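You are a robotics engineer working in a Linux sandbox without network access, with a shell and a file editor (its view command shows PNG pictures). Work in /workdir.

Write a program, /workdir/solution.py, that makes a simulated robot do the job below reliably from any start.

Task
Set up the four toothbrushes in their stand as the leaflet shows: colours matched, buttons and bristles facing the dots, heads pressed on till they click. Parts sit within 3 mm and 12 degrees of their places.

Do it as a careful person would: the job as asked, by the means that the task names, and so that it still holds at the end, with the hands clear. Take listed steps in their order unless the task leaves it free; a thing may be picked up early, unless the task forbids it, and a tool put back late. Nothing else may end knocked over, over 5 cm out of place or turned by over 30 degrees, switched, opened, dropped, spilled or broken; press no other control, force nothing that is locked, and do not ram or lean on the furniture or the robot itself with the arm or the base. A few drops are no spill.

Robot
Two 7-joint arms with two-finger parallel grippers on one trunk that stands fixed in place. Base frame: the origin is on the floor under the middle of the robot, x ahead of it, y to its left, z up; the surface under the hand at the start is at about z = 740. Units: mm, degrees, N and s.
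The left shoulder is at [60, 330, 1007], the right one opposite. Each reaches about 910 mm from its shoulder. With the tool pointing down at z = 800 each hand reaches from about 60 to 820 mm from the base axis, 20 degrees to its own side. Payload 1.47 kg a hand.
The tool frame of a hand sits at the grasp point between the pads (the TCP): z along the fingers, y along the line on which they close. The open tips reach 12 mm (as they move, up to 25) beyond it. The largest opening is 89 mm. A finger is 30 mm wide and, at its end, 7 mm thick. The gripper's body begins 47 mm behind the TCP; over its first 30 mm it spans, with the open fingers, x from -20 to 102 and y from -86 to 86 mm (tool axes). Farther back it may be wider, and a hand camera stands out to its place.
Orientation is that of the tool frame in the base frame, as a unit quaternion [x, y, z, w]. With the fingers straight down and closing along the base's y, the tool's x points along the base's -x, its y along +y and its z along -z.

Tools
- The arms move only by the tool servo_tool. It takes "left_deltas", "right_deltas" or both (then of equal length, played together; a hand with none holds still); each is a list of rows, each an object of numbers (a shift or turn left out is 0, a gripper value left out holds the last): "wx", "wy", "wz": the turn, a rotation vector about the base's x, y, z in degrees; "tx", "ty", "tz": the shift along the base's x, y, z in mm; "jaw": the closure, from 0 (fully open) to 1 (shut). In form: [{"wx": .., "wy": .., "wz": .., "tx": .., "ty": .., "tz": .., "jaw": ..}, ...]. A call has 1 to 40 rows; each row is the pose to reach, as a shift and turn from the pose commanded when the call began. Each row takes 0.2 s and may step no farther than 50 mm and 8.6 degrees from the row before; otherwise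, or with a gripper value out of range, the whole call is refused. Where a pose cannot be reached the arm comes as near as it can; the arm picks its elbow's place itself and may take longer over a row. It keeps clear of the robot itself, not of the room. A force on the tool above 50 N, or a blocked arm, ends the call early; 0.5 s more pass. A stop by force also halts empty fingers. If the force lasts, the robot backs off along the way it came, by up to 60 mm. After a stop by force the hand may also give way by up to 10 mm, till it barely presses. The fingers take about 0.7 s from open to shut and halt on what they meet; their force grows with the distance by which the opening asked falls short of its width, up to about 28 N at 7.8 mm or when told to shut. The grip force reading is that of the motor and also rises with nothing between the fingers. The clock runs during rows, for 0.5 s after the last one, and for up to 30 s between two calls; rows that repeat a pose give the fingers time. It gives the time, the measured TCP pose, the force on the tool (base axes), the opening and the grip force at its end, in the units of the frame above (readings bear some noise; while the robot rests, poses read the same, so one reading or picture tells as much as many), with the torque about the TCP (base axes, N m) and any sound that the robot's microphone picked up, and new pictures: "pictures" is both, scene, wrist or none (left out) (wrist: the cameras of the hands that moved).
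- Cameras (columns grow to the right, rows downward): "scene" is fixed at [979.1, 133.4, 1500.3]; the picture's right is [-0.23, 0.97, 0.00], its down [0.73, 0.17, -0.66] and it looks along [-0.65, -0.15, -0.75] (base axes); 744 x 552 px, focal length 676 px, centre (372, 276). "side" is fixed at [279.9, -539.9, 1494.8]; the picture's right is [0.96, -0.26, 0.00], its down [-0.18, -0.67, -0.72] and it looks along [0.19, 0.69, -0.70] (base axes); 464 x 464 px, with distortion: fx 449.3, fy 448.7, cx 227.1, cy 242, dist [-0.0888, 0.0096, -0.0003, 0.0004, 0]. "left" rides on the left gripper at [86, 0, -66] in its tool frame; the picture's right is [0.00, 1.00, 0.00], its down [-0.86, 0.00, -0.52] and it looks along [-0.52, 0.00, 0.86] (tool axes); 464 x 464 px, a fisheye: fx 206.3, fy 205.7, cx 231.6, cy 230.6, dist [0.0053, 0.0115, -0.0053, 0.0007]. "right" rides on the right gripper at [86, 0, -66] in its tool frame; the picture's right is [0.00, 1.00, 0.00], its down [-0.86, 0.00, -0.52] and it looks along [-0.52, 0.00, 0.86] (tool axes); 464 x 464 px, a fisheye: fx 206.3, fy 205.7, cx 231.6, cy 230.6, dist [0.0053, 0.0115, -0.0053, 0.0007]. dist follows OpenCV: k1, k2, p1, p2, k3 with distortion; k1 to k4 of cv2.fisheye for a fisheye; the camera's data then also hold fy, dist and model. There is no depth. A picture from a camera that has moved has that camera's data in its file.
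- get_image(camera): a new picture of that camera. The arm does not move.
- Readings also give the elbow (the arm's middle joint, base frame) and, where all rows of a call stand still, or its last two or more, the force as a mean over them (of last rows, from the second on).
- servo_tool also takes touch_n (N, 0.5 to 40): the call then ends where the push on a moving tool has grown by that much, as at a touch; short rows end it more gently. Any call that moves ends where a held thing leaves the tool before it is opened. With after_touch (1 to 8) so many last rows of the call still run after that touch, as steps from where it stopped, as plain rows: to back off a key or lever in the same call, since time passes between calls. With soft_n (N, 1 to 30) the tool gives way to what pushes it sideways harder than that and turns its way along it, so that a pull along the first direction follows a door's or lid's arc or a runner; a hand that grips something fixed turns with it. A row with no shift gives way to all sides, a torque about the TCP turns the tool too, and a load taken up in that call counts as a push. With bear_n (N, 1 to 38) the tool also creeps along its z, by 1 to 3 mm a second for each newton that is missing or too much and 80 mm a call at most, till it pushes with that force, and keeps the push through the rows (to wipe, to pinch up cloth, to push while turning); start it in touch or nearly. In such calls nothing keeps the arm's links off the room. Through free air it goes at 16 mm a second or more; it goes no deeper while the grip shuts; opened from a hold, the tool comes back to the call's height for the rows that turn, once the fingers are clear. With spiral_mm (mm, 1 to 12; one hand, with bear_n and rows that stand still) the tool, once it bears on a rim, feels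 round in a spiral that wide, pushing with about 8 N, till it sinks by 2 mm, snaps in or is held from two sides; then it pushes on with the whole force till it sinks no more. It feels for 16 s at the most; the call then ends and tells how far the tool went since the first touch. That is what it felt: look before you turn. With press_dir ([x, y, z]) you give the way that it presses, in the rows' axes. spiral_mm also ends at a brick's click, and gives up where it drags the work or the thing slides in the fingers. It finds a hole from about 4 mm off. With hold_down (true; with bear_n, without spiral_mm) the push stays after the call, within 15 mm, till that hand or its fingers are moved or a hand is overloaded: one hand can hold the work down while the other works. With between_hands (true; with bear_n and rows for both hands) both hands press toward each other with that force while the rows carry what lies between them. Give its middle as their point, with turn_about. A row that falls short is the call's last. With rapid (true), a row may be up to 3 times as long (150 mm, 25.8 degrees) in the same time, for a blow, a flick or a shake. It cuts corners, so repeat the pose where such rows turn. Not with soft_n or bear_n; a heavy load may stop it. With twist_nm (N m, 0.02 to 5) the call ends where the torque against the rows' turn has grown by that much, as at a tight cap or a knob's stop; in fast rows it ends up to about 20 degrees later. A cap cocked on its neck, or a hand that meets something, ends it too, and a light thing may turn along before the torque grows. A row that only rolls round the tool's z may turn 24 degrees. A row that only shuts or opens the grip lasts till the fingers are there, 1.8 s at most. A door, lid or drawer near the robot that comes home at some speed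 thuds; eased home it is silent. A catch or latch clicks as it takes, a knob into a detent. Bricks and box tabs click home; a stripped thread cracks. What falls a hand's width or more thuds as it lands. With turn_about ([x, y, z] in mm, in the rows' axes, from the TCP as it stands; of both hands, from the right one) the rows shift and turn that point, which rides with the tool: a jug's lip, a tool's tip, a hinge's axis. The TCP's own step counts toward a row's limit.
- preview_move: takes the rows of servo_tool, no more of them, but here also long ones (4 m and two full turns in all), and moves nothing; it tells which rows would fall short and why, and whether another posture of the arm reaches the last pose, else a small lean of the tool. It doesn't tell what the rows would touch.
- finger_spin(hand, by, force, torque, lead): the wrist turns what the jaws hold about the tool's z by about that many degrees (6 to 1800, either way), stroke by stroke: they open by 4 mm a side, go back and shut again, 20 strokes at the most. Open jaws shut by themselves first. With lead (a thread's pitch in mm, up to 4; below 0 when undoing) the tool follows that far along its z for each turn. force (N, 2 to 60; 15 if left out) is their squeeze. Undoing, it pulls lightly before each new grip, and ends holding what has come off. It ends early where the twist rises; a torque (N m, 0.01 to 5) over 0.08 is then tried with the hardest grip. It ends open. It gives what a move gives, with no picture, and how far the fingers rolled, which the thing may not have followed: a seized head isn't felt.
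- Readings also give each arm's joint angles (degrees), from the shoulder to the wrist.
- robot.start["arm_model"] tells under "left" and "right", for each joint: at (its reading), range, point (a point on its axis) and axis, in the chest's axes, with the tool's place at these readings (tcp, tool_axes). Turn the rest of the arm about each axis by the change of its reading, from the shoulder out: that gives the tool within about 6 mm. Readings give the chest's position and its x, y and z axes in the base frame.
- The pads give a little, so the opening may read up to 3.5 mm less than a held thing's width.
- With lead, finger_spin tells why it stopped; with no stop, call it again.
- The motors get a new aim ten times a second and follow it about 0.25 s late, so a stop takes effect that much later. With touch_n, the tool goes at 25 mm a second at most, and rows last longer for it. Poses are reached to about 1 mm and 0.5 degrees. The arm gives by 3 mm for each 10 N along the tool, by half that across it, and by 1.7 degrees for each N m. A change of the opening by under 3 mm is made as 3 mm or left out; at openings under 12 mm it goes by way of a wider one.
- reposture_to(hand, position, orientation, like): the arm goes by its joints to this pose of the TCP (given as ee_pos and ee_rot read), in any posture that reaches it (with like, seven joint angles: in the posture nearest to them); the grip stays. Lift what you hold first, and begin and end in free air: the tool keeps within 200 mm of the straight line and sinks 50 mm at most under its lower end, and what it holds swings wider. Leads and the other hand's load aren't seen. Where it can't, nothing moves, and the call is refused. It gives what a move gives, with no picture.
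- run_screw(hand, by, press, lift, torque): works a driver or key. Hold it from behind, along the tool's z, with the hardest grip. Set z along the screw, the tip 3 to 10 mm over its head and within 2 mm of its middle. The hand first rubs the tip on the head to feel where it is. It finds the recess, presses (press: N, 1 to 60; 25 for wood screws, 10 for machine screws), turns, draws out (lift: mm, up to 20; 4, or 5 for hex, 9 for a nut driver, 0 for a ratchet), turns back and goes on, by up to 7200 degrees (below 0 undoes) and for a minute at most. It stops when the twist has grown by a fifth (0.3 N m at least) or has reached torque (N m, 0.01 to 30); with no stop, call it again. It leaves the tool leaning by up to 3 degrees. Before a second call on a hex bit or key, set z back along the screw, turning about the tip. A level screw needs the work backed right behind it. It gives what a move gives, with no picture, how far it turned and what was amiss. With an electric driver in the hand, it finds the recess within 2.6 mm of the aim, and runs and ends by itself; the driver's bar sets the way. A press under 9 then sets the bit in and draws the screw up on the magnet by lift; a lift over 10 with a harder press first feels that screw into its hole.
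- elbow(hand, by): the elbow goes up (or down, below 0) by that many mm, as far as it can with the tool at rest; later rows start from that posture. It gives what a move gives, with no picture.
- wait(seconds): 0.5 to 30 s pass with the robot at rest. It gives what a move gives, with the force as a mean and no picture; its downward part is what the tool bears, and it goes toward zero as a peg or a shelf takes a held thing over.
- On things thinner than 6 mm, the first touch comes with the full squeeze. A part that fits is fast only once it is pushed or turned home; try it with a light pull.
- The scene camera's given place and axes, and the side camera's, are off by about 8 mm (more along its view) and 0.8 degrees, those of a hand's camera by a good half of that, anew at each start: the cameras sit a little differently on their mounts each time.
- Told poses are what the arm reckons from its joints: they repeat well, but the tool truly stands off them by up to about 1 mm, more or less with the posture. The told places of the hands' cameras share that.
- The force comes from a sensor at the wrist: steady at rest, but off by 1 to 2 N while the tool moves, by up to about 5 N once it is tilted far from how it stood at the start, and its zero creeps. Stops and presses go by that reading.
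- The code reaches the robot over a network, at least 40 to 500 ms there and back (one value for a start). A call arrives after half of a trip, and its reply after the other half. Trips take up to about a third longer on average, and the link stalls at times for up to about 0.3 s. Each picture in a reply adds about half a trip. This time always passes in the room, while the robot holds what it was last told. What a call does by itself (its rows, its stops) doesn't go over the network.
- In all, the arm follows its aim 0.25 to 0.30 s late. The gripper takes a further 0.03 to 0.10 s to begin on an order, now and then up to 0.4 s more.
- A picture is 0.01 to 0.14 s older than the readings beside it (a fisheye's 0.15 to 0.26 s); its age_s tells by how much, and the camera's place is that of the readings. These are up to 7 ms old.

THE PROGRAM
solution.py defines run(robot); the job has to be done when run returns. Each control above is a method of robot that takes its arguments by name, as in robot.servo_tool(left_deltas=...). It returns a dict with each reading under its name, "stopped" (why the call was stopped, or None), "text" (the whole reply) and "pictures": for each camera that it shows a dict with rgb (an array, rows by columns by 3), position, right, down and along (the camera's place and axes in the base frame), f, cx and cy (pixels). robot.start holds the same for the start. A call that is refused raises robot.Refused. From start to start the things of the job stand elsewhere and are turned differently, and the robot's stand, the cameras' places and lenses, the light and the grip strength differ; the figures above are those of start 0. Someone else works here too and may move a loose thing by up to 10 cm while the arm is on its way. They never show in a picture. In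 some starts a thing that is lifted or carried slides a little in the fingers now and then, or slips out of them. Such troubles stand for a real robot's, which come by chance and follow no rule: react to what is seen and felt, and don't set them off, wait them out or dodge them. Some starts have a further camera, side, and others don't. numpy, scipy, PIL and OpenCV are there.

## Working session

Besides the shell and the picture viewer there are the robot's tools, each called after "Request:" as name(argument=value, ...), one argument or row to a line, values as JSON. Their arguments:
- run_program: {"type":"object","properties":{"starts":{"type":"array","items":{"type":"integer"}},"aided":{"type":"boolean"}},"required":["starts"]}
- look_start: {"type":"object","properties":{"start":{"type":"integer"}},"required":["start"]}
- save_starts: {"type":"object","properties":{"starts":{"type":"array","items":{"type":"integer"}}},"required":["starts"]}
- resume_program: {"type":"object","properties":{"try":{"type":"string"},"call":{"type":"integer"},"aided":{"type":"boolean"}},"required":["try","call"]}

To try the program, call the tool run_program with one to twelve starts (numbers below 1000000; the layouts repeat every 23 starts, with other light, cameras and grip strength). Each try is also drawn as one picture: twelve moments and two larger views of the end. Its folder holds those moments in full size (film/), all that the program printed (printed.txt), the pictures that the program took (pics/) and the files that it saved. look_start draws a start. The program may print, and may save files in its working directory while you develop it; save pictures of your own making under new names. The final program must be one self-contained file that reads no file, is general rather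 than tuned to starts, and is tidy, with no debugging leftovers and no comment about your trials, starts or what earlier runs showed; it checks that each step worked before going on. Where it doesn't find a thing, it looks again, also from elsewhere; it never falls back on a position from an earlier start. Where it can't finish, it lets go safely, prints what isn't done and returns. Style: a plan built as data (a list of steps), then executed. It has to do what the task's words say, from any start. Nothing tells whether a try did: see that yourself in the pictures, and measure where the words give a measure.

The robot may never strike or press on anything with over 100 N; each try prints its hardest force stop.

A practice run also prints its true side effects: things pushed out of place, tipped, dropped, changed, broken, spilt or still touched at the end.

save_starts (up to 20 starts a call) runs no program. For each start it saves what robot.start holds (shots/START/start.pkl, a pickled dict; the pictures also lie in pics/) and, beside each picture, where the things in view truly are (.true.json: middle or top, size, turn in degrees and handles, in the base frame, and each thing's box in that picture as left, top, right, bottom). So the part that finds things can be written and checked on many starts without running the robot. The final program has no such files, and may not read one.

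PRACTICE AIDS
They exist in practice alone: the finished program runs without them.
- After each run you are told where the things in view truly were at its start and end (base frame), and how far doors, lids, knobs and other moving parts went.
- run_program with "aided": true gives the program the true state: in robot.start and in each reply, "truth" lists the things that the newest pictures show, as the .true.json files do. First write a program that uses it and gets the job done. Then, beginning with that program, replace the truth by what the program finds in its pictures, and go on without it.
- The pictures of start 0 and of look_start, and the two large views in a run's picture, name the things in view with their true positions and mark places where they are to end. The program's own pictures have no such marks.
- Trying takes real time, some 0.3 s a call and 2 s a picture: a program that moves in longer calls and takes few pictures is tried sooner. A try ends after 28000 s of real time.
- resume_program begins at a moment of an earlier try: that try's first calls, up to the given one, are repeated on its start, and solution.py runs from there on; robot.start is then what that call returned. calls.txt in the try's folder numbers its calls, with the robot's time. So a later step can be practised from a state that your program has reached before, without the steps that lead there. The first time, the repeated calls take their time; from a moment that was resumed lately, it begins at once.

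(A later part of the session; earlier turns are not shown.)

```bash
cd /workdir && wc -l src/*.py && cat src/a_geom.py src/b_shapes.py
```

```text
   76 src/a_geom.py
  164 src/b_shapes.py
  258 src/c_vision.py
  107 src/d_search.py
   64 src/e_calib.py
  189 src/f_plan.py
  166 src/g_arm.py
  144 src/h_scene.py
  330 src/i_job.py
 1498 total
"""Set up four toothbrushes in their stand: handles first, then marker rings, then brush heads.

Lengths are in mm, angles in degrees, forces in N. A pose is a 4 x 4 matrix in the base frame.
A part's own frame has its origin in the middle of its foot, z along its axis and x out of its
front (button, bristles). The stand's frame lies in the middle of its top, x toward the dots.
"""
import functools
import itertools
from collections import namedtuple

import cv2
import numpy as np
from scipy.optimize import least_squares
from scipy.spatial.transform import Rotation


class Mishap(Exception):
    """Something has gone otherwise than planned; the step may be tried again."""


# ------------------------------------------------------------------------------------ geometry

X, Y, Z = np.eye(3)
inv, norm = np.linalg.inv, np.linalg.norm


def unit(vectors):
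    return vectors / (norm(vectors, axis=-1, keepdims=True) + 1e-9)


def dot(first, second):
    return (first * second).sum(-1)


def pose(position=(0, 0, 0), rotation=np.eye(3)):
    result = np.eye(4)
    result[:3, :3], result[:3, 3] = rotation, position
    return result


def turn(vector):
    """The pose that turns by a rotation vector."""
    return pose(rotation=Rotation.from_rotvec(np.array(vector, float), degrees=True).as_matrix())


def rotvec(rotation):
    return Rotation.from_matrix(rotation[..., :3, :3].copy()).as_rotvec(degrees=True)


def apply(frame, points):
    return np.asarray(points, float) @ frame[:3, :3].T + frame[:3, 3]


def upright(position, yaw):
    return pose(position) @ turn(Z * yaw)


def yaw_of(frame):
    return np.degrees(np.arctan2(frame[1, 0] - frame[0, 1], frame[0, 0] + frame[1, 1]))


def lean_of(frame):
    return np.degrees(np.arccos(np.clip(frame[2, 2], -1, 1)))


def wrap(angle):
    return (angle + 180) % 360 - 180


def ramp(value, low, high):
    return np.clip((value - low) / (high - low), 0, 1)


def differ(first, second, shift, angle):
    """Whether two poses lie farther apart than a shift or a turn."""
    return norm(first[:3, 3] - second[:3, 3]) > shift or norm(rotvec(inv(first) @ second)) > angle
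# -------------------------------------------------------------------------------- the products

COLOURS = ('blue', 'pink', 'green', 'yellow')
# hue, tolerance of the hue, and the saturations over which a pixel comes to count
HUES = dict(blue=(215, 20, .28, .48), pink=(338, 26, .14, .34), green=(132, 28, .15, .38),
            yellow=(46, 12, .42, .60), teal=(183, 17, .15, .42))
COLOURED, WHITE, GREY, UNSURE = range(4)

STAND_SIZE = (68, 208, 36)
SLOTS = (-78, -26, 26, 78)                  # along the stand's y
DOTS = np.array([(20, y, 0) for y in SLOTS], float)
HOLES = np.array([(-6, y, 0) for y in SLOTS], float)
DOT_RADIUS, HOLE_DEPTH, BOARD_HEIGHT = 6.75, 26, 12
SHOULDER, COLLAR_TOP, SHAFT_TOP, RING_HEIGHT, HEAD_HEIGHT = 104, 112, 132, 8, 75

# A convex piece of a shape; one with a facing sits on the side of the body that faces that way.
Piece = namedtuple('Piece', 'label points facing', defaults=[None])


def oval(z, half_y, half_x=None, count=24):
    angle = np.arange(count) * 2 * np.pi / count
    return np.c_[(half_x or half_y) * np.cos(angle), half_y * np.sin(angle), np.full(count, z)]


def lathe(label, profile, flat=1.0):
    ovals = [oval(z, radius, radius * flat) for z, radius in profile]
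    return [Piece(label, np.vstack(pair)) for pair in zip(ovals, ovals[1:])]


def box(xs, ys, zs):
    return np.array(list(itertools.product(xs, ys, zs)), float)


def outline(pieces):
    return np.vstack([piece.points for piece in pieces])


def along_x(xs, y, z, half_y, half_z, count=10):
    """An oval rod that points out of the front."""
    rim = oval(0, half_y, half_z, count)[:, [2, 1, 0]]
    return np.vstack([rim + (x, y, z) for x in xs])


STAND_TOP = ([Piece(GREY, oval(0, 15.5, 12.5) + hole) for hole in HOLES]
             + [Piece(COLOURED, oval(0, DOT_RADIUS) + mark) for mark in DOTS])
STAND_BLOCKS = [box((-34, 34), (y - 26, y + 26), (-36, 0)) for y in SLOTS]
STAND_BALLS = np.array([(x, y, -4, 4) for x in np.linspace(-30, 30, 6) for y in np.linspace(-100, 100, 18)])
HANDLE_PROFILE = [(0, 12.8), (26, 12.8), (50, 13.7), (72, 13.8), (90, 13.2), (100, 12.5), (104.5, 11)]
BUTTON = np.array([11.5, 0, 75])
HANDLE_TOP = (lathe(WHITE, [(104.5, 5.8), (COLLAR_TOP, 5.8)]) + lathe(GREY, [(COLLAR_TOP, 2.4), (SHAFT_TOP, 2.4)])
              + [Piece(WHITE, along_x((10.5, 12), 0, BUTTON[2], 5.4, 7.5, 16), X)])
HANDLE = lathe(COLOURED, HANDLE_PROFILE, .81) + HANDLE_TOP
RING = [Piece(COLOURED, np.vstack([oval(0, 8.7), oval(RING_HEIGHT, 8.7)])),
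        Piece(UNSURE, oval(RING_HEIGHT, 5.5), Z), Piece(UNSURE, oval(0, 5.5), -Z)]
SEATED_HANDLE = HANDLE[1:]
RINGED_HANDLE = (SEATED_HANDLE[:-3] + lathe(COLOURED, [(SHOULDER, 8.7), (COLLAR_TOP, 8.7)])
                 + [Piece(WHITE, oval(COLLAR_TOP, 5.8))] + HANDLE_TOP[1:])
TUFTS = np.array([6.6, 0, 64.3])
HEAD = (lathe(GREY, [(0, 6.85), (21.6, 6.85), (39, 3.5), (52, 3.5)])
        + [Piece(GREY, np.vstack([box((-2, 2.3), (-5.3, 5.3), (54, 73)), box((-2, 2.3), (-3.3, 3.3), (52, 75))]))]
        + [Piece(COLOURED if abs(row) < 2 else WHITE, along_x((2.3, 11), 3.1 * column, TUFTS[2] + 2.7 * row, 1, 1, 8), X)
           for row in range(-3, 4) for column in (-1, 0, 1)])


def on_axis(heights):
    return np.outer(heights, Z)


def ovals(heights, radius):
    return np.vstack([oval(z, radius, count=8) for z in heights])


def resting(key, rotation, height):
    """A part's pose on a level at 0, with its key point over the origin."""
    frame = pose(Z * height) @ rotation
    frame[:2, 3] = -apply(frame, key)[:2]
    return frame


ON_SIDE = turn(-90 * Y)                     # the front faces up
SPINS = np.arange(0, 360, 15)               # of a grasp about a part's axis; at 0 the camera is in front


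class Part:
    """A part, where it is and how far it has got. The subclasses describe the kinds.

    pieces, body, balls      its shape for drawing, the same without its front, and for keeping clear
    middle                   the height of its middle
    key, spot, depth         a well coloured point, the radius of its spot and how deep the colour is
    inside, outside          points with and without its colour
    lying, perch             how it may lie once it has fallen, and its foot's height as supplied
    opening, width, release  the gap of the fingers to take it, round it and to leave it
    edges, edge_rise         heights at which the fingers may end, and the rise for each degree of tilt
    spin_costs               how bad each spin of the grasp is
    rise                     how far over a grasp the hand is clear of it
    play_in_hand             how far it is likely to have shifted and turned in the fingers
    seat                     the height of its foot over the stand's top, once in place
    lead, rim                how far over the seat it hangs free, and where it may catch
    play                     how far off the middle it still goes on
    push, short              the force to push it on with, and how far over the seat it is let go
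    """
    keyed, edge_rise, perch, depth, stages = True, 0, 0, 1, (3, 2, 2, 1, 0)
    least_match, push, short = .42, 7, 0

    def __init__(self, colour):
        self.colour, self.feature = colour, tinted(colour, depth=self.depth)
        self.pose, self.last_seen = None, np.array([550., 0, 0])
        self.slot, self.finished = None, False

    def shows(self, found):
        """Whether a fit from close by has found the part."""
        return found.match > self.least_match

    def turn_shows(self, frame, views):
        """Whether any of the views can tell how the part is turned about its axis."""
        return self.keyed

    def lose(self):
        if self.pose is not None:
            self.last_seen = self.pose[:3, 3]
        self.pose, self.slot, self.finished = None, None, False

    def __str__(self):
        return f'{self.colour} {type(self).__name__.lower()}'


class Handle(Part):
    pieces, body, middle, key, spot = HANDLE, lathe(COLOURED, HANDLE_PROFILE, .95) + HANDLE_TOP[:2], 66, 50 * Z, 12
    balls = np.array([(0, 0, z, 14) for z in range(12, 100, 10)] + [(0, 0, 106, 8), (0, 0, 119, 4), (0, 0, 128, 4)])
    inside, outside = on_axis(range(8, 100, 12)), [ovals((20, 50, 80), 26), on_axis((-12, 122))]
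    lying = [resting(z * Z, ON_SIDE, 11) for z in range(10, 100, 8)]
    opening, width, release, edges, edge_rise, rise = 50, 27, 39, (87,), .1, 62
    spin_costs = np.where(SPINS % 90, np.inf, .3 * (SPINS > 0))
    play_in_hand = (1, 0, 1, 0, 0, 0)
    seat, lead, rim, play = -HOLE_DEPTH, HOLE_DEPTH, HOLE_DEPTH, 1.5

    def turn_shows(self, frame, views):
        return any(unit(apply(inv(frame), view.camera[:3, 3])[:2])[0] > .45 for view in views)


class Ring(Part):
    pieces, body, middle, key, spot, depth = RING, RING, 4, 5 * Z, 13, .8
    balls = np.array([(0, 0, 4, 9.5)])
    inside, outside = ovals((3, 7), 7.3), [ovals((4,), 17), on_axis((25, 35, 45))]
    lying, perch = [resting(4 * Z, ON_SIDE, 8.7)], 8
    opening, width, release, edges, edge_rise, rise, keyed = 35, 17.3, 27, (1,), 1 / 16, 58, False
    play_in_hand = (1, .4, .4, 0, 0, 0)
    seat, lead, rim, play = SHOULDER - HOLE_DEPTH, SHAFT_TOP - SHOULDER, RING_HEIGHT, 1.1


class Head(Part):
    pieces, body, middle, key, spot, depth = HEAD, HEAD[:3], 30, TUFTS, 6, .45
    balls = np.array([(0, 0, z, 7) for z in (6, 15, 24)] + [(0, 0, z, 5) for z in (33, 41, 49)]
                     + [(4, 0, z, 9) for z in (59, 68)])
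    inside, outside = box((4, 9), (-2.5, 2.5), (62, 66)), [ovals((64,), 22)]
    lying = [resting(TUFTS, ON_SIDE @ turn(Z * roll), 6.85) for roll in (-100, -50, 0, 50, 100)]
    opening, width, release, edges, rise = 35, 13.7, 30, (9, 13, 16), 80
    spin_costs = np.interp(abs(wrap(SPINS)), (15, 30, 45, 135, 150, 180), (0, .5, 8, 8, 1.5, 1))  # bristles off the pads
    play_in_hand = (1, .4, .4, .7, 1, 3)
    seat, lead, rim, play = COLLAR_TOP - HOLE_DEPTH, SHAFT_TOP - COLLAR_TOP, SHAFT_TOP - COLLAR_TOP, .7
    least_match, stages, push, short = .25, (0, 0, 0, 0), 16, 8

    def shows(self, found):
        return found.sharp > .4
```

```bash
cd /workdir && cat src/f_plan.py src/g_arm.py
```

```text
# ---------------------------------------------------------------------------- reach and free room

UPPER_ARM, FOREARM, FOREARM_BEND, WRIST_BACK, WRIST_ASIDE = 297.7, 351.2, 12.75, 247, 76
TIP = 25                                    # how far nearly shut fingers reach beyond the TCP


def posture(tools, shoulder):
    """The arm's stretch and its wrist's bend, twist and roll at tool poses, with the elbow up."""
    x, y, z, tcp = np.moveaxis(tools[..., :3, :], -1, 0)
    flange = forearm = tcp - WRIST_BACK * z - shoulder
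    for _ in range(4):
        aside = unit(dot(forearm, z)[..., None] * z - forearm)
        wrist = flange + WRIST_ASIDE * aside
        stretch, along, left = norm(wrist, axis=-1), unit(wrist), unit(np.cross(Z, wrist))
        cosine = (FOREARM ** 2 + stretch ** 2 - UPPER_ARM ** 2) / (2 * FOREARM * stretch)
        drop = (np.arccos(np.clip(cosine, -1, 1)) + np.radians(FOREARM_BEND))[..., None]
        forearm = along * np.cos(drop) - np.cross(along, left) * np.sin(drop)
    bend, twist = np.degrees(np.arccos(np.clip([dot(forearm, z), dot(unit(np.cross(forearm, z)), left)], -1, 1)))
    roll = np.degrees(np.arctan2(dot(aside, y) * np.sign(shoulder[1]), dot(aside, x))) % 360
    return stretch, bend, twist, roll


def strain(tools, arm, rolling=True):
    """How near tool poses come to the arm's limits: 0 at ease, 1 at a limit."""
    stretch, bend, twist, roll = posture(tools, arm.shoulder)
    return np.max([0 * roll, (stretch - 570) / 60, (340 - stretch) / 60, (50 - bend) / 25, (bend - 125) / 25,
                   (twist - 50) / 40, rolling * (abs(roll - 165) - 125) / 30], 0)


def placed(frame, balls):
    """Balls (x, y, z, radius) carried along by a frame."""
    return np.c_[apply(frame, balls[:, :3]), balls[:, 3]]


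class Room:
    """What the gripper has to keep clear of: balls, a floor, and a slope that rises beyond far."""

    def __init__(self, balls, floor, far):
        self.balls, self.floor, self.far = balls, floor, far

    def clearance(self, tools, gap, load=None):
        """The least distance of the gripper and its load (balls) from things, and from the floor."""
        boxes = gripper_boxes(gap)
        tcps = tools[:, :3, 3]
        balls = self.balls[norm(self.balls[:, None, :2] - tcps[:, :2], axis=-1).min(1) < 220]
        balls = np.vstack([balls, (0, 0, 0, 0)])
        local = ((balls[:, :3] - tcps[:, None]) @ tools[:, :3, :3]).astype(np.float32)
        apart = [norm(local - np.clip(local, low, high), axis=-1) for low, high in boxes.astype(np.float32)]
        own = np.c_[np.vstack([box(*zip(*corners)) for corners in boxes]), np.zeros(8 * len(boxes))]
        if load is not None:
            apart += [norm(local - ball[:3], axis=-1) - ball[3] for ball in load]
            own = np.vstack([own, load])
        points = own[:, :3] @ tools[:, :3, :3].transpose(0, 2, 1) + tcps[:, None]
        height = points[..., 2] - self.floor
        slope = .8 * (self.far - points[..., 0]) + .6 * height - own[:, 3]
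        return np.minimum((np.min(apart, 0) - balls[:, 3]).min(1), slope.min(1)), (height - own[:, 3]).min(1)


# ------------------------------------------------------------------------------ choosing grasps

TILTS = np.arange(-56, 57, 8)
# tool: its pose in the part's frame; goal: where the part goes; final: whether that is its seat
Grasp = namedtuple('Grasp', 'cost arm spin hold tool goal final')


@functools.cache
def holds(kind):
    """The ways to hold a part, as tool poses before any spin about its axis, and their costs.

    The pads stay parallel to the axis. The fingers' end crosses it at an edge height, so far
    off the middle of their width, and the tool may tilt about the line on which they close.
    """
    tools, costs = [], []
    for tilt, (rank, edge), offset in itertools.product(TILTS, enumerate(kind.edges), (0, -6, 6)):
        edge += kind.edge_rise * abs(tilt)
        tools.append(pose(Z * edge) @ turn(Y * tilt) @ turn(X * 180) @ pose((offset, 0, -TIP)))
        costs.append(abs(tilt) / 12 + (tilt / 24) ** 4 + abs(offset) / 6 + .6 * rank)
    return np.array(tools), np.array(costs)


def stances(part, frame, arm, room, gap):
    """The cost of each spin and hold for a hand that comes straight down on a part's pose."""
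    shapes, costs = holds(type(part))
    tools = frame @ np.array([turn(Z * spin) for spin in SPINS])[:, None] @ shapes
    effort = np.maximum(strain(tools, arm), strain(pose(Z * part.rise) @ tools, arm))
    possible = (effort < 1) & (abs(tools[..., 2, 1]) < .2) & (tools[..., 2, 2] < -.5)
    cost = np.full(effort.shape, np.inf)
    if possible.any():
        things, floor = room.clearance(tools[possible], gap)
        cost[possible] = np.where((things > 1) & (floor > .5), 16 * ramp(things, 15, 0) ** 3 + ramp(floor, 3, 0), np.inf)
    return cost + 4 * effort ** 2 + costs


def best_grasp(part, goal, taking, giving, final=True):
    """The cheapest grasp, from each arm's stances at the part and at its goal."""
    apart = abs(wrap(SPINS[:, None] - SPINS))
    pairing = np.where(apart == 0, part.spin_costs, np.inf) if part.keyed else apart / 180
    grasps = []
    for arm in taking:
        cost = taking[arm][:, None] + giving[arm] + pairing[..., None]
        take, give, hold = np.unravel_index(cost.argmin(), cost.shape)
        grasps.append(Grasp(cost.min(), arm, take, hold, turn(Z * SPINS[take]) @ holds(type(part))[0][hold],
                            goal @ turn(Z * (SPINS[give] - SPINS[take])), final))
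    return min(grasps, key=lambda grasp: grasp.cost)


def choose_grasp(part, taking, seat, arms, room, rests):
    """The grasp by which a part gets to its seat, given the stances in which it can be taken.

    Where no single grasp serves, it leads to one of the resting places, turned as needed.
    """
    giving = {arm: stances(part, seat, arm, room, part.release) for arm in arms}
    best = best_grasp(part, seat, taking, giving)
    for rest in rests() if best.cost > 60 else ():
        passing = {arm: stances(part, rest, arm, room, part.opening) for arm in arms}
        for index, spin in enumerate(SPINS if part.keyed else [0]):
            turned = {arm: np.roll(cost, -index, 0) for arm, cost in passing.items()}
            first = best_grasp(part, rest @ turn(Z * spin), taking, turned, final=False)
            cost = first.cost + best_grasp(part, seat, turned, giving).cost + 20
            if cost < best.cost:
                best = first._replace(cost=cost)
    if np.isinf(best.cost):
        raise Mishap(f'no grasp brings the {part} to its place')
    return best


# -------------------------------------------------------------------------------- choosing ways

DOWN = turn(Y * 180)


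def as_stance(tool):
    """A tool pose as position, swing away from straight down (two numbers) and heading."""
    axis = np.cross(-Z, tool[:3, 2])
    swing = unit(axis) * np.degrees(np.arccos(np.clip(-tool[2, 2], -1, 1)))
    return np.r_[tool[:3, 3], swing[:2], yaw_of(turn(-swing) @ tool @ DOWN)]


def as_tools(stances):
    tools = np.tile(np.eye(4), (len(stances), 1, 1))
    swing = Rotation.from_rotvec(np.c_[stances[:, 3:5], 0 * stances[:, 5]], degrees=True)
    heading = Rotation.from_rotvec(np.outer(stances[:, 5], Z), degrees=True)
    tools[:, :3, :3], tools[:, :3, 3] = (swing * heading).as_matrix() @ DOWN[:3, :3], stances[:, :3]
    return tools


def through(corners, stride):
    """Tool poses along straight legs between stances, a stride or 8 degrees apart at most."""
    legs = []
    for first, last in zip(corners, corners[1:]):
        change = last - first
        count = np.ceil(max(norm(change[:3]) / stride, (norm(change[3:5]) + abs(change[5])) / 8, 1e-3))
        legs.append(np.linspace(first, last, int(count) + 1)[1:])
    return as_tools(np.vstack(legs))


def choose_way(arm, goal, room, gap, load):
    """Corners of the lowest clear way to a tool pose: up, across and down.

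    High up the arm reaches less far, so the tool may have to swing outward on the way.
    """
    first, last = as_stance(arm.aim), as_stance(goal)

    def raised(stance, height, ease):
        outward = unit(np.cross(stance[:3] - arm.shoulder, Z))
        return np.r_[stance[:2], max(height, stance[2]), stance[3:5] + ease * outward[:2], stance[5]]

    def fault(corners):
        tools = through(corners, 20)
        effort = strain(tools, arm, rolling=False).max()
        if effort > allowed:
            return 1000 + effort
        things, floor = room.clearance(tools, gap, load)
        return max(0, margin - np.minimum(things, floor - 10).min())

    ends = np.array([arm.aim, goal])
    allowed = max(1.15, strain(ends, arm, rolling=False).max() + .05)
    things, floor = room.clearance(ends, gap, load)
    margin = min(22, things.min() - 1, floor.min() - 11)
    unwinding = arm.sign * (posture(goal, arm.shoulder)[3] - arm.roll)
    last[5] = first[5] + unwinding + wrap(last[5] - first[5] - unwinding)
    best = np.inf, None
    for rise, ease in sorted(itertools.product(range(0, 260, 20), (0, 12, 24, 36)), key=lambda way: way[0] + 3 * way[1]):
        height = min(first[2], last[2]) + rise
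        corners = [first, raised(first, height, ease), raised(last, height, ease), last]
        best = min(best, (fault(corners), corners), key=lambda item: item[0])
        if best[0] == 0:
            break
    return best
# ---------------------------------------------------------------------------------------- an arm

ARM_STIFFNESS = 1.3                         # N for each mm by which the aim lies beyond the tool
TOOL_GIVE = .03                             # mm for each N that the readings don't show


class Arm:
    """Moves one arm and keeps track of its readings and of what it holds."""

    def __init__(self, robot, side):
        self.robot, self.side, self.eye = robot, side, Eye(robot.start, side)
        self.shoulder = np.add(robot.start['chest position'], robot.start['arm_model'][side]['point'][1])
        self.sign = np.sign(self.shoulder[1])
        self.home = upright((400, 430 * self.sign, 1060), 70 * self.sign) @ DOWN
        self.load = self.grip = None        # the part in the hand, and its pose in the tool frame
        self.clicked = False
        self.read(robot.start)
        self.aim = self.tool

    def read(self, reading):
        self.reading, self.tool = reading, tool_pose(reading, self.side)
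        self.gap, self.force = reading[self.side + '_finger_gap'], np.array(reading[self.side + '_wrist_force'])
        self.joints, self.elbow = reading[self.side + '_joint angles'], np.array(reading[self.side + '_elbow'])
        self.roll = self.joints[6] + 180
        self.clicked |= any(sound in str(reading.get('heard')) for sound in ('snap', 'click'))

    @property
    def held(self):
        """The pose of the part in the hand."""
        return self.tool @ self.grip

    @property
    def emptied(self):
        return self.load is not None and self.gap < .5 * self.load.width

    @property
    def twisted(self):
        """Whether the shoulder has wound itself toward the ends of its joints."""
        return max(abs(self.joints[0]), abs(self.joints[2])) > 120

    def rows(self, tools, gap=None):
        jaw = {} if gap is None else dict(jaw=float(np.clip(1 - gap / FULL_GAP, 0, 1)))
        changes = [np.r_[tool[:3, 3] - self.aim[:3, 3], rotvec(tool @ inv(self.aim))] for tool in tools]
        return [dict(zip(('tx', 'ty', 'tz', 'wx', 'wy', 'wz'), change.tolist()), **jaw) for change in changes]

    def follow(self, tools, gap=None, rest=0, look=False, touch=None):
        """Pass through tool poses and rest for some rows. Tells whether a touch ended the move."""
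        tools = [*tools] + [tools[-1]] * rest
        while tools:
            count = 40 if sum(norm(rotvec(b @ inv(a))) for a, b in zip([self.aim] + tools, tools)) < 170 else 20
            batch, tools = tools[:count], tools[count:]
            options = {self.side + '_deltas': self.rows(batch, gap)}
            if touch:
                options['touch_n'] = touch
            if look and not tools:
                options['pictures'] = 'wrist'
            self.read(self.robot.servo_tool(**options))
            stopped = self.reading['stopped']
            short = differ(self.tool, batch[-1], 3 + norm(self.force), 3 + norm(self.force) / 5)
            self.aim = self.tool if stopped or short else batch[-1]
            if self.emptied:
                raise Mishap(f'the {self.load} has left the fingers')
            if stopped and touch:
                return True
            if stopped or short:
                raise Mishap(f'the {self.side} arm did not get through')
        return False

    def move(self, goal, stride=30, **options):
        """Go straight to a nearby pose."""
        first, last = as_stance(self.aim), as_stance(goal)
        last[5] = first[5] + wrap(last[5] - first[5])
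        return self.follow(through([first, last], stride), **options)

    def shift(self, change, **options):
        return self.move(pose(change) @ self.aim, **options)

    def raise_elbow(self):
        """Keep the elbow up, where the planning takes it to be."""
        left = unit(np.cross(Z, apply(self.tool, -WRIST_BACK * Z) - self.shoulder))
        for _ in range(4):
            height = self.elbow[2]
            if abs((self.elbow - self.shoulder) @ left) > 75:
                self.read(self.robot.elbow(hand=self.side, by=100))
                self.aim = self.tool
            if self.elbow[2] < height + 1:
                break

    def untwist(self):
        """Take the posture that has the same elbow and the shoulder turned the other way."""
        swing, lift, twist, *rest = self.joints
        self.read(self.robot.reposture_to(hand=self.side, position=self.reading[self.side + '_ee_pos'],
                                          orientation=self.reading[self.side + '_ee_rot'],
                                          like=[wrap(swing + 180), -lift, wrap(twist + 180), *rest]))
        self.aim = self.tool

    def travel(self, goal, room, gap=None, look=False):
        """Go to a pose by a clear way."""
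        self.raise_elbow()
        load = placed(self.grip, self.load.balls) if self.load else None
        corners = choose_way(self, goal, room, max(self.gap, gap or 0), load)[1]
        legs = [through(leg, 42) for leg in zip(corners, corners[1:]) if norm(leg[1] - leg[0]) > .01]
        self.follow([tool for leg in legs for tool in (*leg, leg[-1])] + [goal], gap, rest=2 * look, look=look)
        return self.view() if look else None

    def view(self):
        view = View(self.reading, self.eye)
        if self.load:
            view.held = [apply(view.tool @ self.grip, outline(self.load.pieces))]
        return view

    def home_in(self, goal, heights):
        """Come down in stages over a pose of the tool, making up for the arm's lag.

        The last stage is the only one that should end at a touch. Tells whether one did.
        """
        lag = (self.aim - self.tool)[:3, 3] * (1, 1, 0)
        for height in heights:
            if self.move(pose(lag + Z * height) @ goal, stride=3, touch=3):
                return True
            lag = lag + (goal - self.tool)[:3, 3] * (.8, .8, 0)
        return False

    def press(self, limit, depth):
        """Push straight down till something clicks, that force is met or that depth; then ease off."""
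        start, idle, drift = self.tool, self.force[2], np.zeros(3)
        for _ in range(20):
            missing = limit + idle - self.force[2]
            if self.clicked or missing < 0 or start[2, 3] - self.tool[2, 3] > depth:
                break
            error = (start - self.tool)[:3, 3] * (1, 1, 0)
            drift = .7 * drift + .4 * error
            self.shift(error * .8 + drift - Z * np.clip(missing / ARM_STIFFNESS + .5, 1, 4), stride=2)
        self.move(pose(self.tool[:3, 3] + Z * max(0, self.force[2] - idle) * TOOL_GIVE, self.aim[:3, :3]), stride=6)

    def vantage(self, point, roll, offset, room):
        """A reachable, clear pose that has a point at about that offset in the tool frame."""
        outward = unit((point - self.shoulder) * (1, 1, 0))
        facing = upright(point, np.degrees(np.arctan2(outward[1], outward[0])) + roll * self.sign) @ DOWN
        tool = facing @ pose(np.multiply(offset, (-1, -self.sign, -1)))
        shifts = sorted(itertools.product(range(-200, 400, 20), range(0, 160, 20)), key=lambda s: abs(s[0]) + s[1])
        tools = np.array([pose(Z * up - outward * back) @ tool for back, up in shifts])
        good = (strain(tools, self) < .9) & (room.clearance(tools, FULL_GAP)[0] > 25)
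        return tools[good.argmax()]

    def aimed_at(self, point, offsets, side, tilts):
        """Poses that have a point at one of the offsets in the tool frame, and their costs.

        They are cheap if they are upright, easily reached and have the camera on a given side.
        """
        outward = unit(np.cross(point - self.shoulder, Z))
        tools = np.array([pose(point) @ turn(outward * tilt) @ turn(Z * spin) @ DOWN for tilt in tilts for spin in SPINS])
        tools = (tools[:, None] @ np.array([pose(-np.array(offset)) for offset in offsets])).reshape(-1, 4, 4)
        sights = (tools @ self.eye.mount)[:, :3, 3] - point
        effort, roll = strain(tools, self), posture(tools, self.shoulder)[3]
        cost = 2 * effort ** 2 + abs(roll - self.roll) / 360 + norm(sights, axis=1) / 80 + 3 * (1 - unit(sights) @ side)
        return tools, np.where(effort < 1, cost + (1 + tools[:, 2, 2]) * 10, np.inf)

    def viewpoint(self, point, side, room):
        """A reachable, clear pose from which the camera sees a point from close by, and its cost."""
        tools, cost = self.aimed_at(point, box((-20, 20, 60), (-40, 0, 40), (90, 130, 170)), side, (0, 12, 24, 36))
        for chunk in np.array_split(np.argsort(cost), 40):
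            things, floor = room.clearance(tools[chunk], max(self.gap, 50))
            for index in chunk[(things > 25) & (floor > 60)]:
                return tools[index], cost[index]
        return None, np.inf
```

```bash
cd /workdir && cat src/h_scene.py
```

```text
# ----------------------------------------------------------------------------- what stands where

ZONE = ((280, 900), (-460, 460))            # the part of the table that is searched, in x and y
TABLE = 740                                 # its rough height


class Scene:
    """The stand and the parts, as last seen. A part in a hand, or a lost one, has no pose."""

    def __init__(self, stand, colours):
        self.stand, self.colours = stand, colours
        self.board = stand[2, 3] - STAND_SIZE[2]
        self.parts = [kind(colour) for kind in (Handle, Ring) for colour in colours] + [Head('teal') for _ in colours]
        self.supplied = np.zeros((0, 4))    # balls for the pegs that the parts stood on
        self.far = 0                        # beyond this, the leaflet may stand

    def known(self, *but):
        return [part for part in self.parts if part.pose is not None and part not in but]

    def in_slot(self, slot, kind=Part):
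        return [part for part in self.parts if part.slot == slot and isinstance(part, kind)]

    def room(self, *but):
        balls = np.vstack([placed(self.stand, STAND_BALLS)] + [placed(p.pose, p.balls) for p in self.known(*but)])
        self.far = max(self.far, balls[:, 0].max() + 35)
        return Room(balls, self.board, self.far)

    def seat(self, part, slot):
        """The pose in which a part belongs: in a hole, or on the handle that stands there."""
        seat = self.stand @ pose(HOLES[slot] + Z * part.seat)
        if not isinstance(part, Handle):
            seat[:3, 3] = apply(self.in_slot(slot, Handle)[0].pose, Z * (part.seat - Handle.seat))
        return seat

    def rests(self, part):
        """Free places on the board, amid the other things, where a part can be set down."""
        balls = np.vstack([self.room(part).balls, self.supplied])
        grid = level_grid(ZONE, self.board, 15).reshape(-1, 3)
        border = cv2.convexHull(self.supplied[:, :2].astype(np.float32))
        grid = grid[[cv2.pointPolygonTest(border, tuple(point[:2]), True) > 0 for point in grid]]
        free = (norm(grid[:, None, :2] - balls[:, :2], axis=-1) - balls[:, 3]).min(1)
        rests = []
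        for point in grid[np.argsort(-free)][:max(1, (free > 30).sum())]:
            if all(norm(point - rest[:3, 3]) > 70 for rest in rests):
                rests.append(pose(point))
        return rests[:5]

    def hiding(self, point, *but, stand=True):
        """For each view, the bodies that may hide a point; with no point, all of them."""
        bodies = [apply(part.pose, outline(part.pieces)) for part in self.known(*but)]
        bodies += [apply(self.stand, block) for block in STAND_BLOCKS if stand]

        def nearer(view):
            eye = view.camera[:2, 3]
            reach = np.inf if point is None else norm(point[:2] - eye)
            return [body for body in bodies if norm(body.mean(0)[:2] - eye) < reach] + view.held
        return nearer

    def find(self, part, views, fallen):
        """Search the views for a part: as it is supplied, or wherever it may have come to lie."""
        standing = [resting(part.key, pose(), 0)]
        places = [(self.board + part.perch, standing)]
        if fallen:
            places += [(level, attitudes) for level in (self.board, self.board - BOARD_HEIGHT)
                       for attitudes in (standing, part.lying)]
        hiding = self.hiding(None, part, stand=isinstance(part, Ring))
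        for _, guess in candidates(part, views, ZONE, places, hiding)[:4]:
            found = identify(part, guess, views, self.hiding(guess[:3, 3], part))
            taken = any(norm(apply(found.pose, part.key) - apply(other.pose, other.key)) < 12 for other in self.known(part))
            if found.match > part.least_match and not taken:
                part.pose = found.pose
                return True
        return False

    def measure(self, part, views, first=False):
        """Refine a part's pose from close by. Tells whether it is there; if not, it counts as lost."""
        hiding = self.hiding(apply(part.pose, part.key), part, stand=part.pose[2, 3] < self.board + 9)
        pivot, guess = pose(Z * part.middle), part.pose
        doubt = np.array((2, 2, .7, 0, 0, 6) if lean_of(guess) < 45 else (1, 2, 3, 4, 2, 10))
        if first:
            guess = fit(part.body, part.feature, guess, views, doubt * (2, 2, 0, 1, 1, 0), hiding, part.stages, pivot).pose
            if isinstance(part, Head):
                guess = best_spin(part.pieces, part.feature, guess, views, hiding)
        doubt[5] *= part.turn_shows(guess, views)
        found = fit(part.pieces, part.feature, guess, views, doubt, hiding, (1, .5, 0, 0, 0), pivot)
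        if part.shows(found) and norm((found.pose - part.pose)[:3, 3]) < 10:
            part.pose = found.pose
        else:
            part.lose()
        return part.pose is not None

    def measure_stand(self, views):
        """Refine the stand's pose from close by. Tells whether it is there."""
        found = fit(STAND_TOP, printed(*COLOURS), self.stand, views, (2, 2, .7, 0, 0, 1),
                    self.hiding(None, stand=False), (2, 1, .5, 0, 0, 0))
        there = found.match > .4 and not differ(found.pose, self.stand, 6, 3)
        if there:
            self.place_stand(found.pose)
        return there

    def place_stand(self, stand):
        for part in self.known():
            if part.slot is not None:
                part.pose = stand @ inv(self.stand) @ part.pose
        self.stand = stand

    def measure_handle(self, slot, views):
        """Refine the pose of a handle in the stand. Tells whether it is there."""
        handle = self.in_slot(slot, Handle)[0]
        pieces = RINGED_HANDLE if self.in_slot(slot, Ring) else SEATED_HANDLE
        hiding = self.hiding(handle.pose[:3, 3], *self.in_slot(slot), stand=False)
        doubt = (2, 2, .7, 0, 0, 5 * handle.turn_shows(handle.pose, views))
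        found = fit(pieces, handle.feature, handle.pose, views, doubt, hiding, (1.5, 1, .5, 0, 0, 0))
        there = handle.shows(found) and not differ(found.pose, handle.pose, 8, 25)
        if there:
            handle.pose = found.pose
        return there

    def measure_front(self, slot, view):
        """Find anew how a handle in the stand is turned. Tells whether its button shows."""
        handle = self.in_slot(slot, Handle)[0]
        if not self.measure_handle(slot, [view]):
            return False
        hiding = self.hiding(handle.pose[:3, 3], handle, stand=False)
        handle.pose = best_spin(SEATED_HANDLE, handle.feature, handle.pose, [view], hiding)
        if not self.measure_handle(slot, [view]) or not handle.turn_shows(handle.pose, [view]):
            return False
        button, below = Evidence([view], handle.feature).at(apply(handle.pose, [BUTTON, BUTTON - 28 * Z]))
        return button < .4 * below

    def ring_shows(self, ring, view):
        """Whether a ring's colour shows round the collar of its handle."""
        toward = unit((view.camera - ring.pose)[:3, 3] * (1, 1, 0))
        points = [ring.pose[:3, 3] + Z * RING_HEIGHT + apply(turn(Z * angle), 7.5 * toward) for angle in (-40, 0, 40)]
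        return Evidence([view], ring.feature).at(np.array(points)).mean() > .5

    def measure_head(self, head, view):
        """Refine the pose of a head on its handle. Tells whether it is there."""
        hiding = self.hiding(head.pose[:3, 3], *self.in_slot(head.slot), stand=False)
        found = fit(HEAD, head.feature, head.pose, [view], (1.5, 1.5, .7, .5, .5, 6), hiding, (1, .5, 0, 0, 0, 0))
        there = head.shows(found) and not differ(found.pose, head.pose, 7, 30)
        if there:
            head.pose = found.pose
        return there
```

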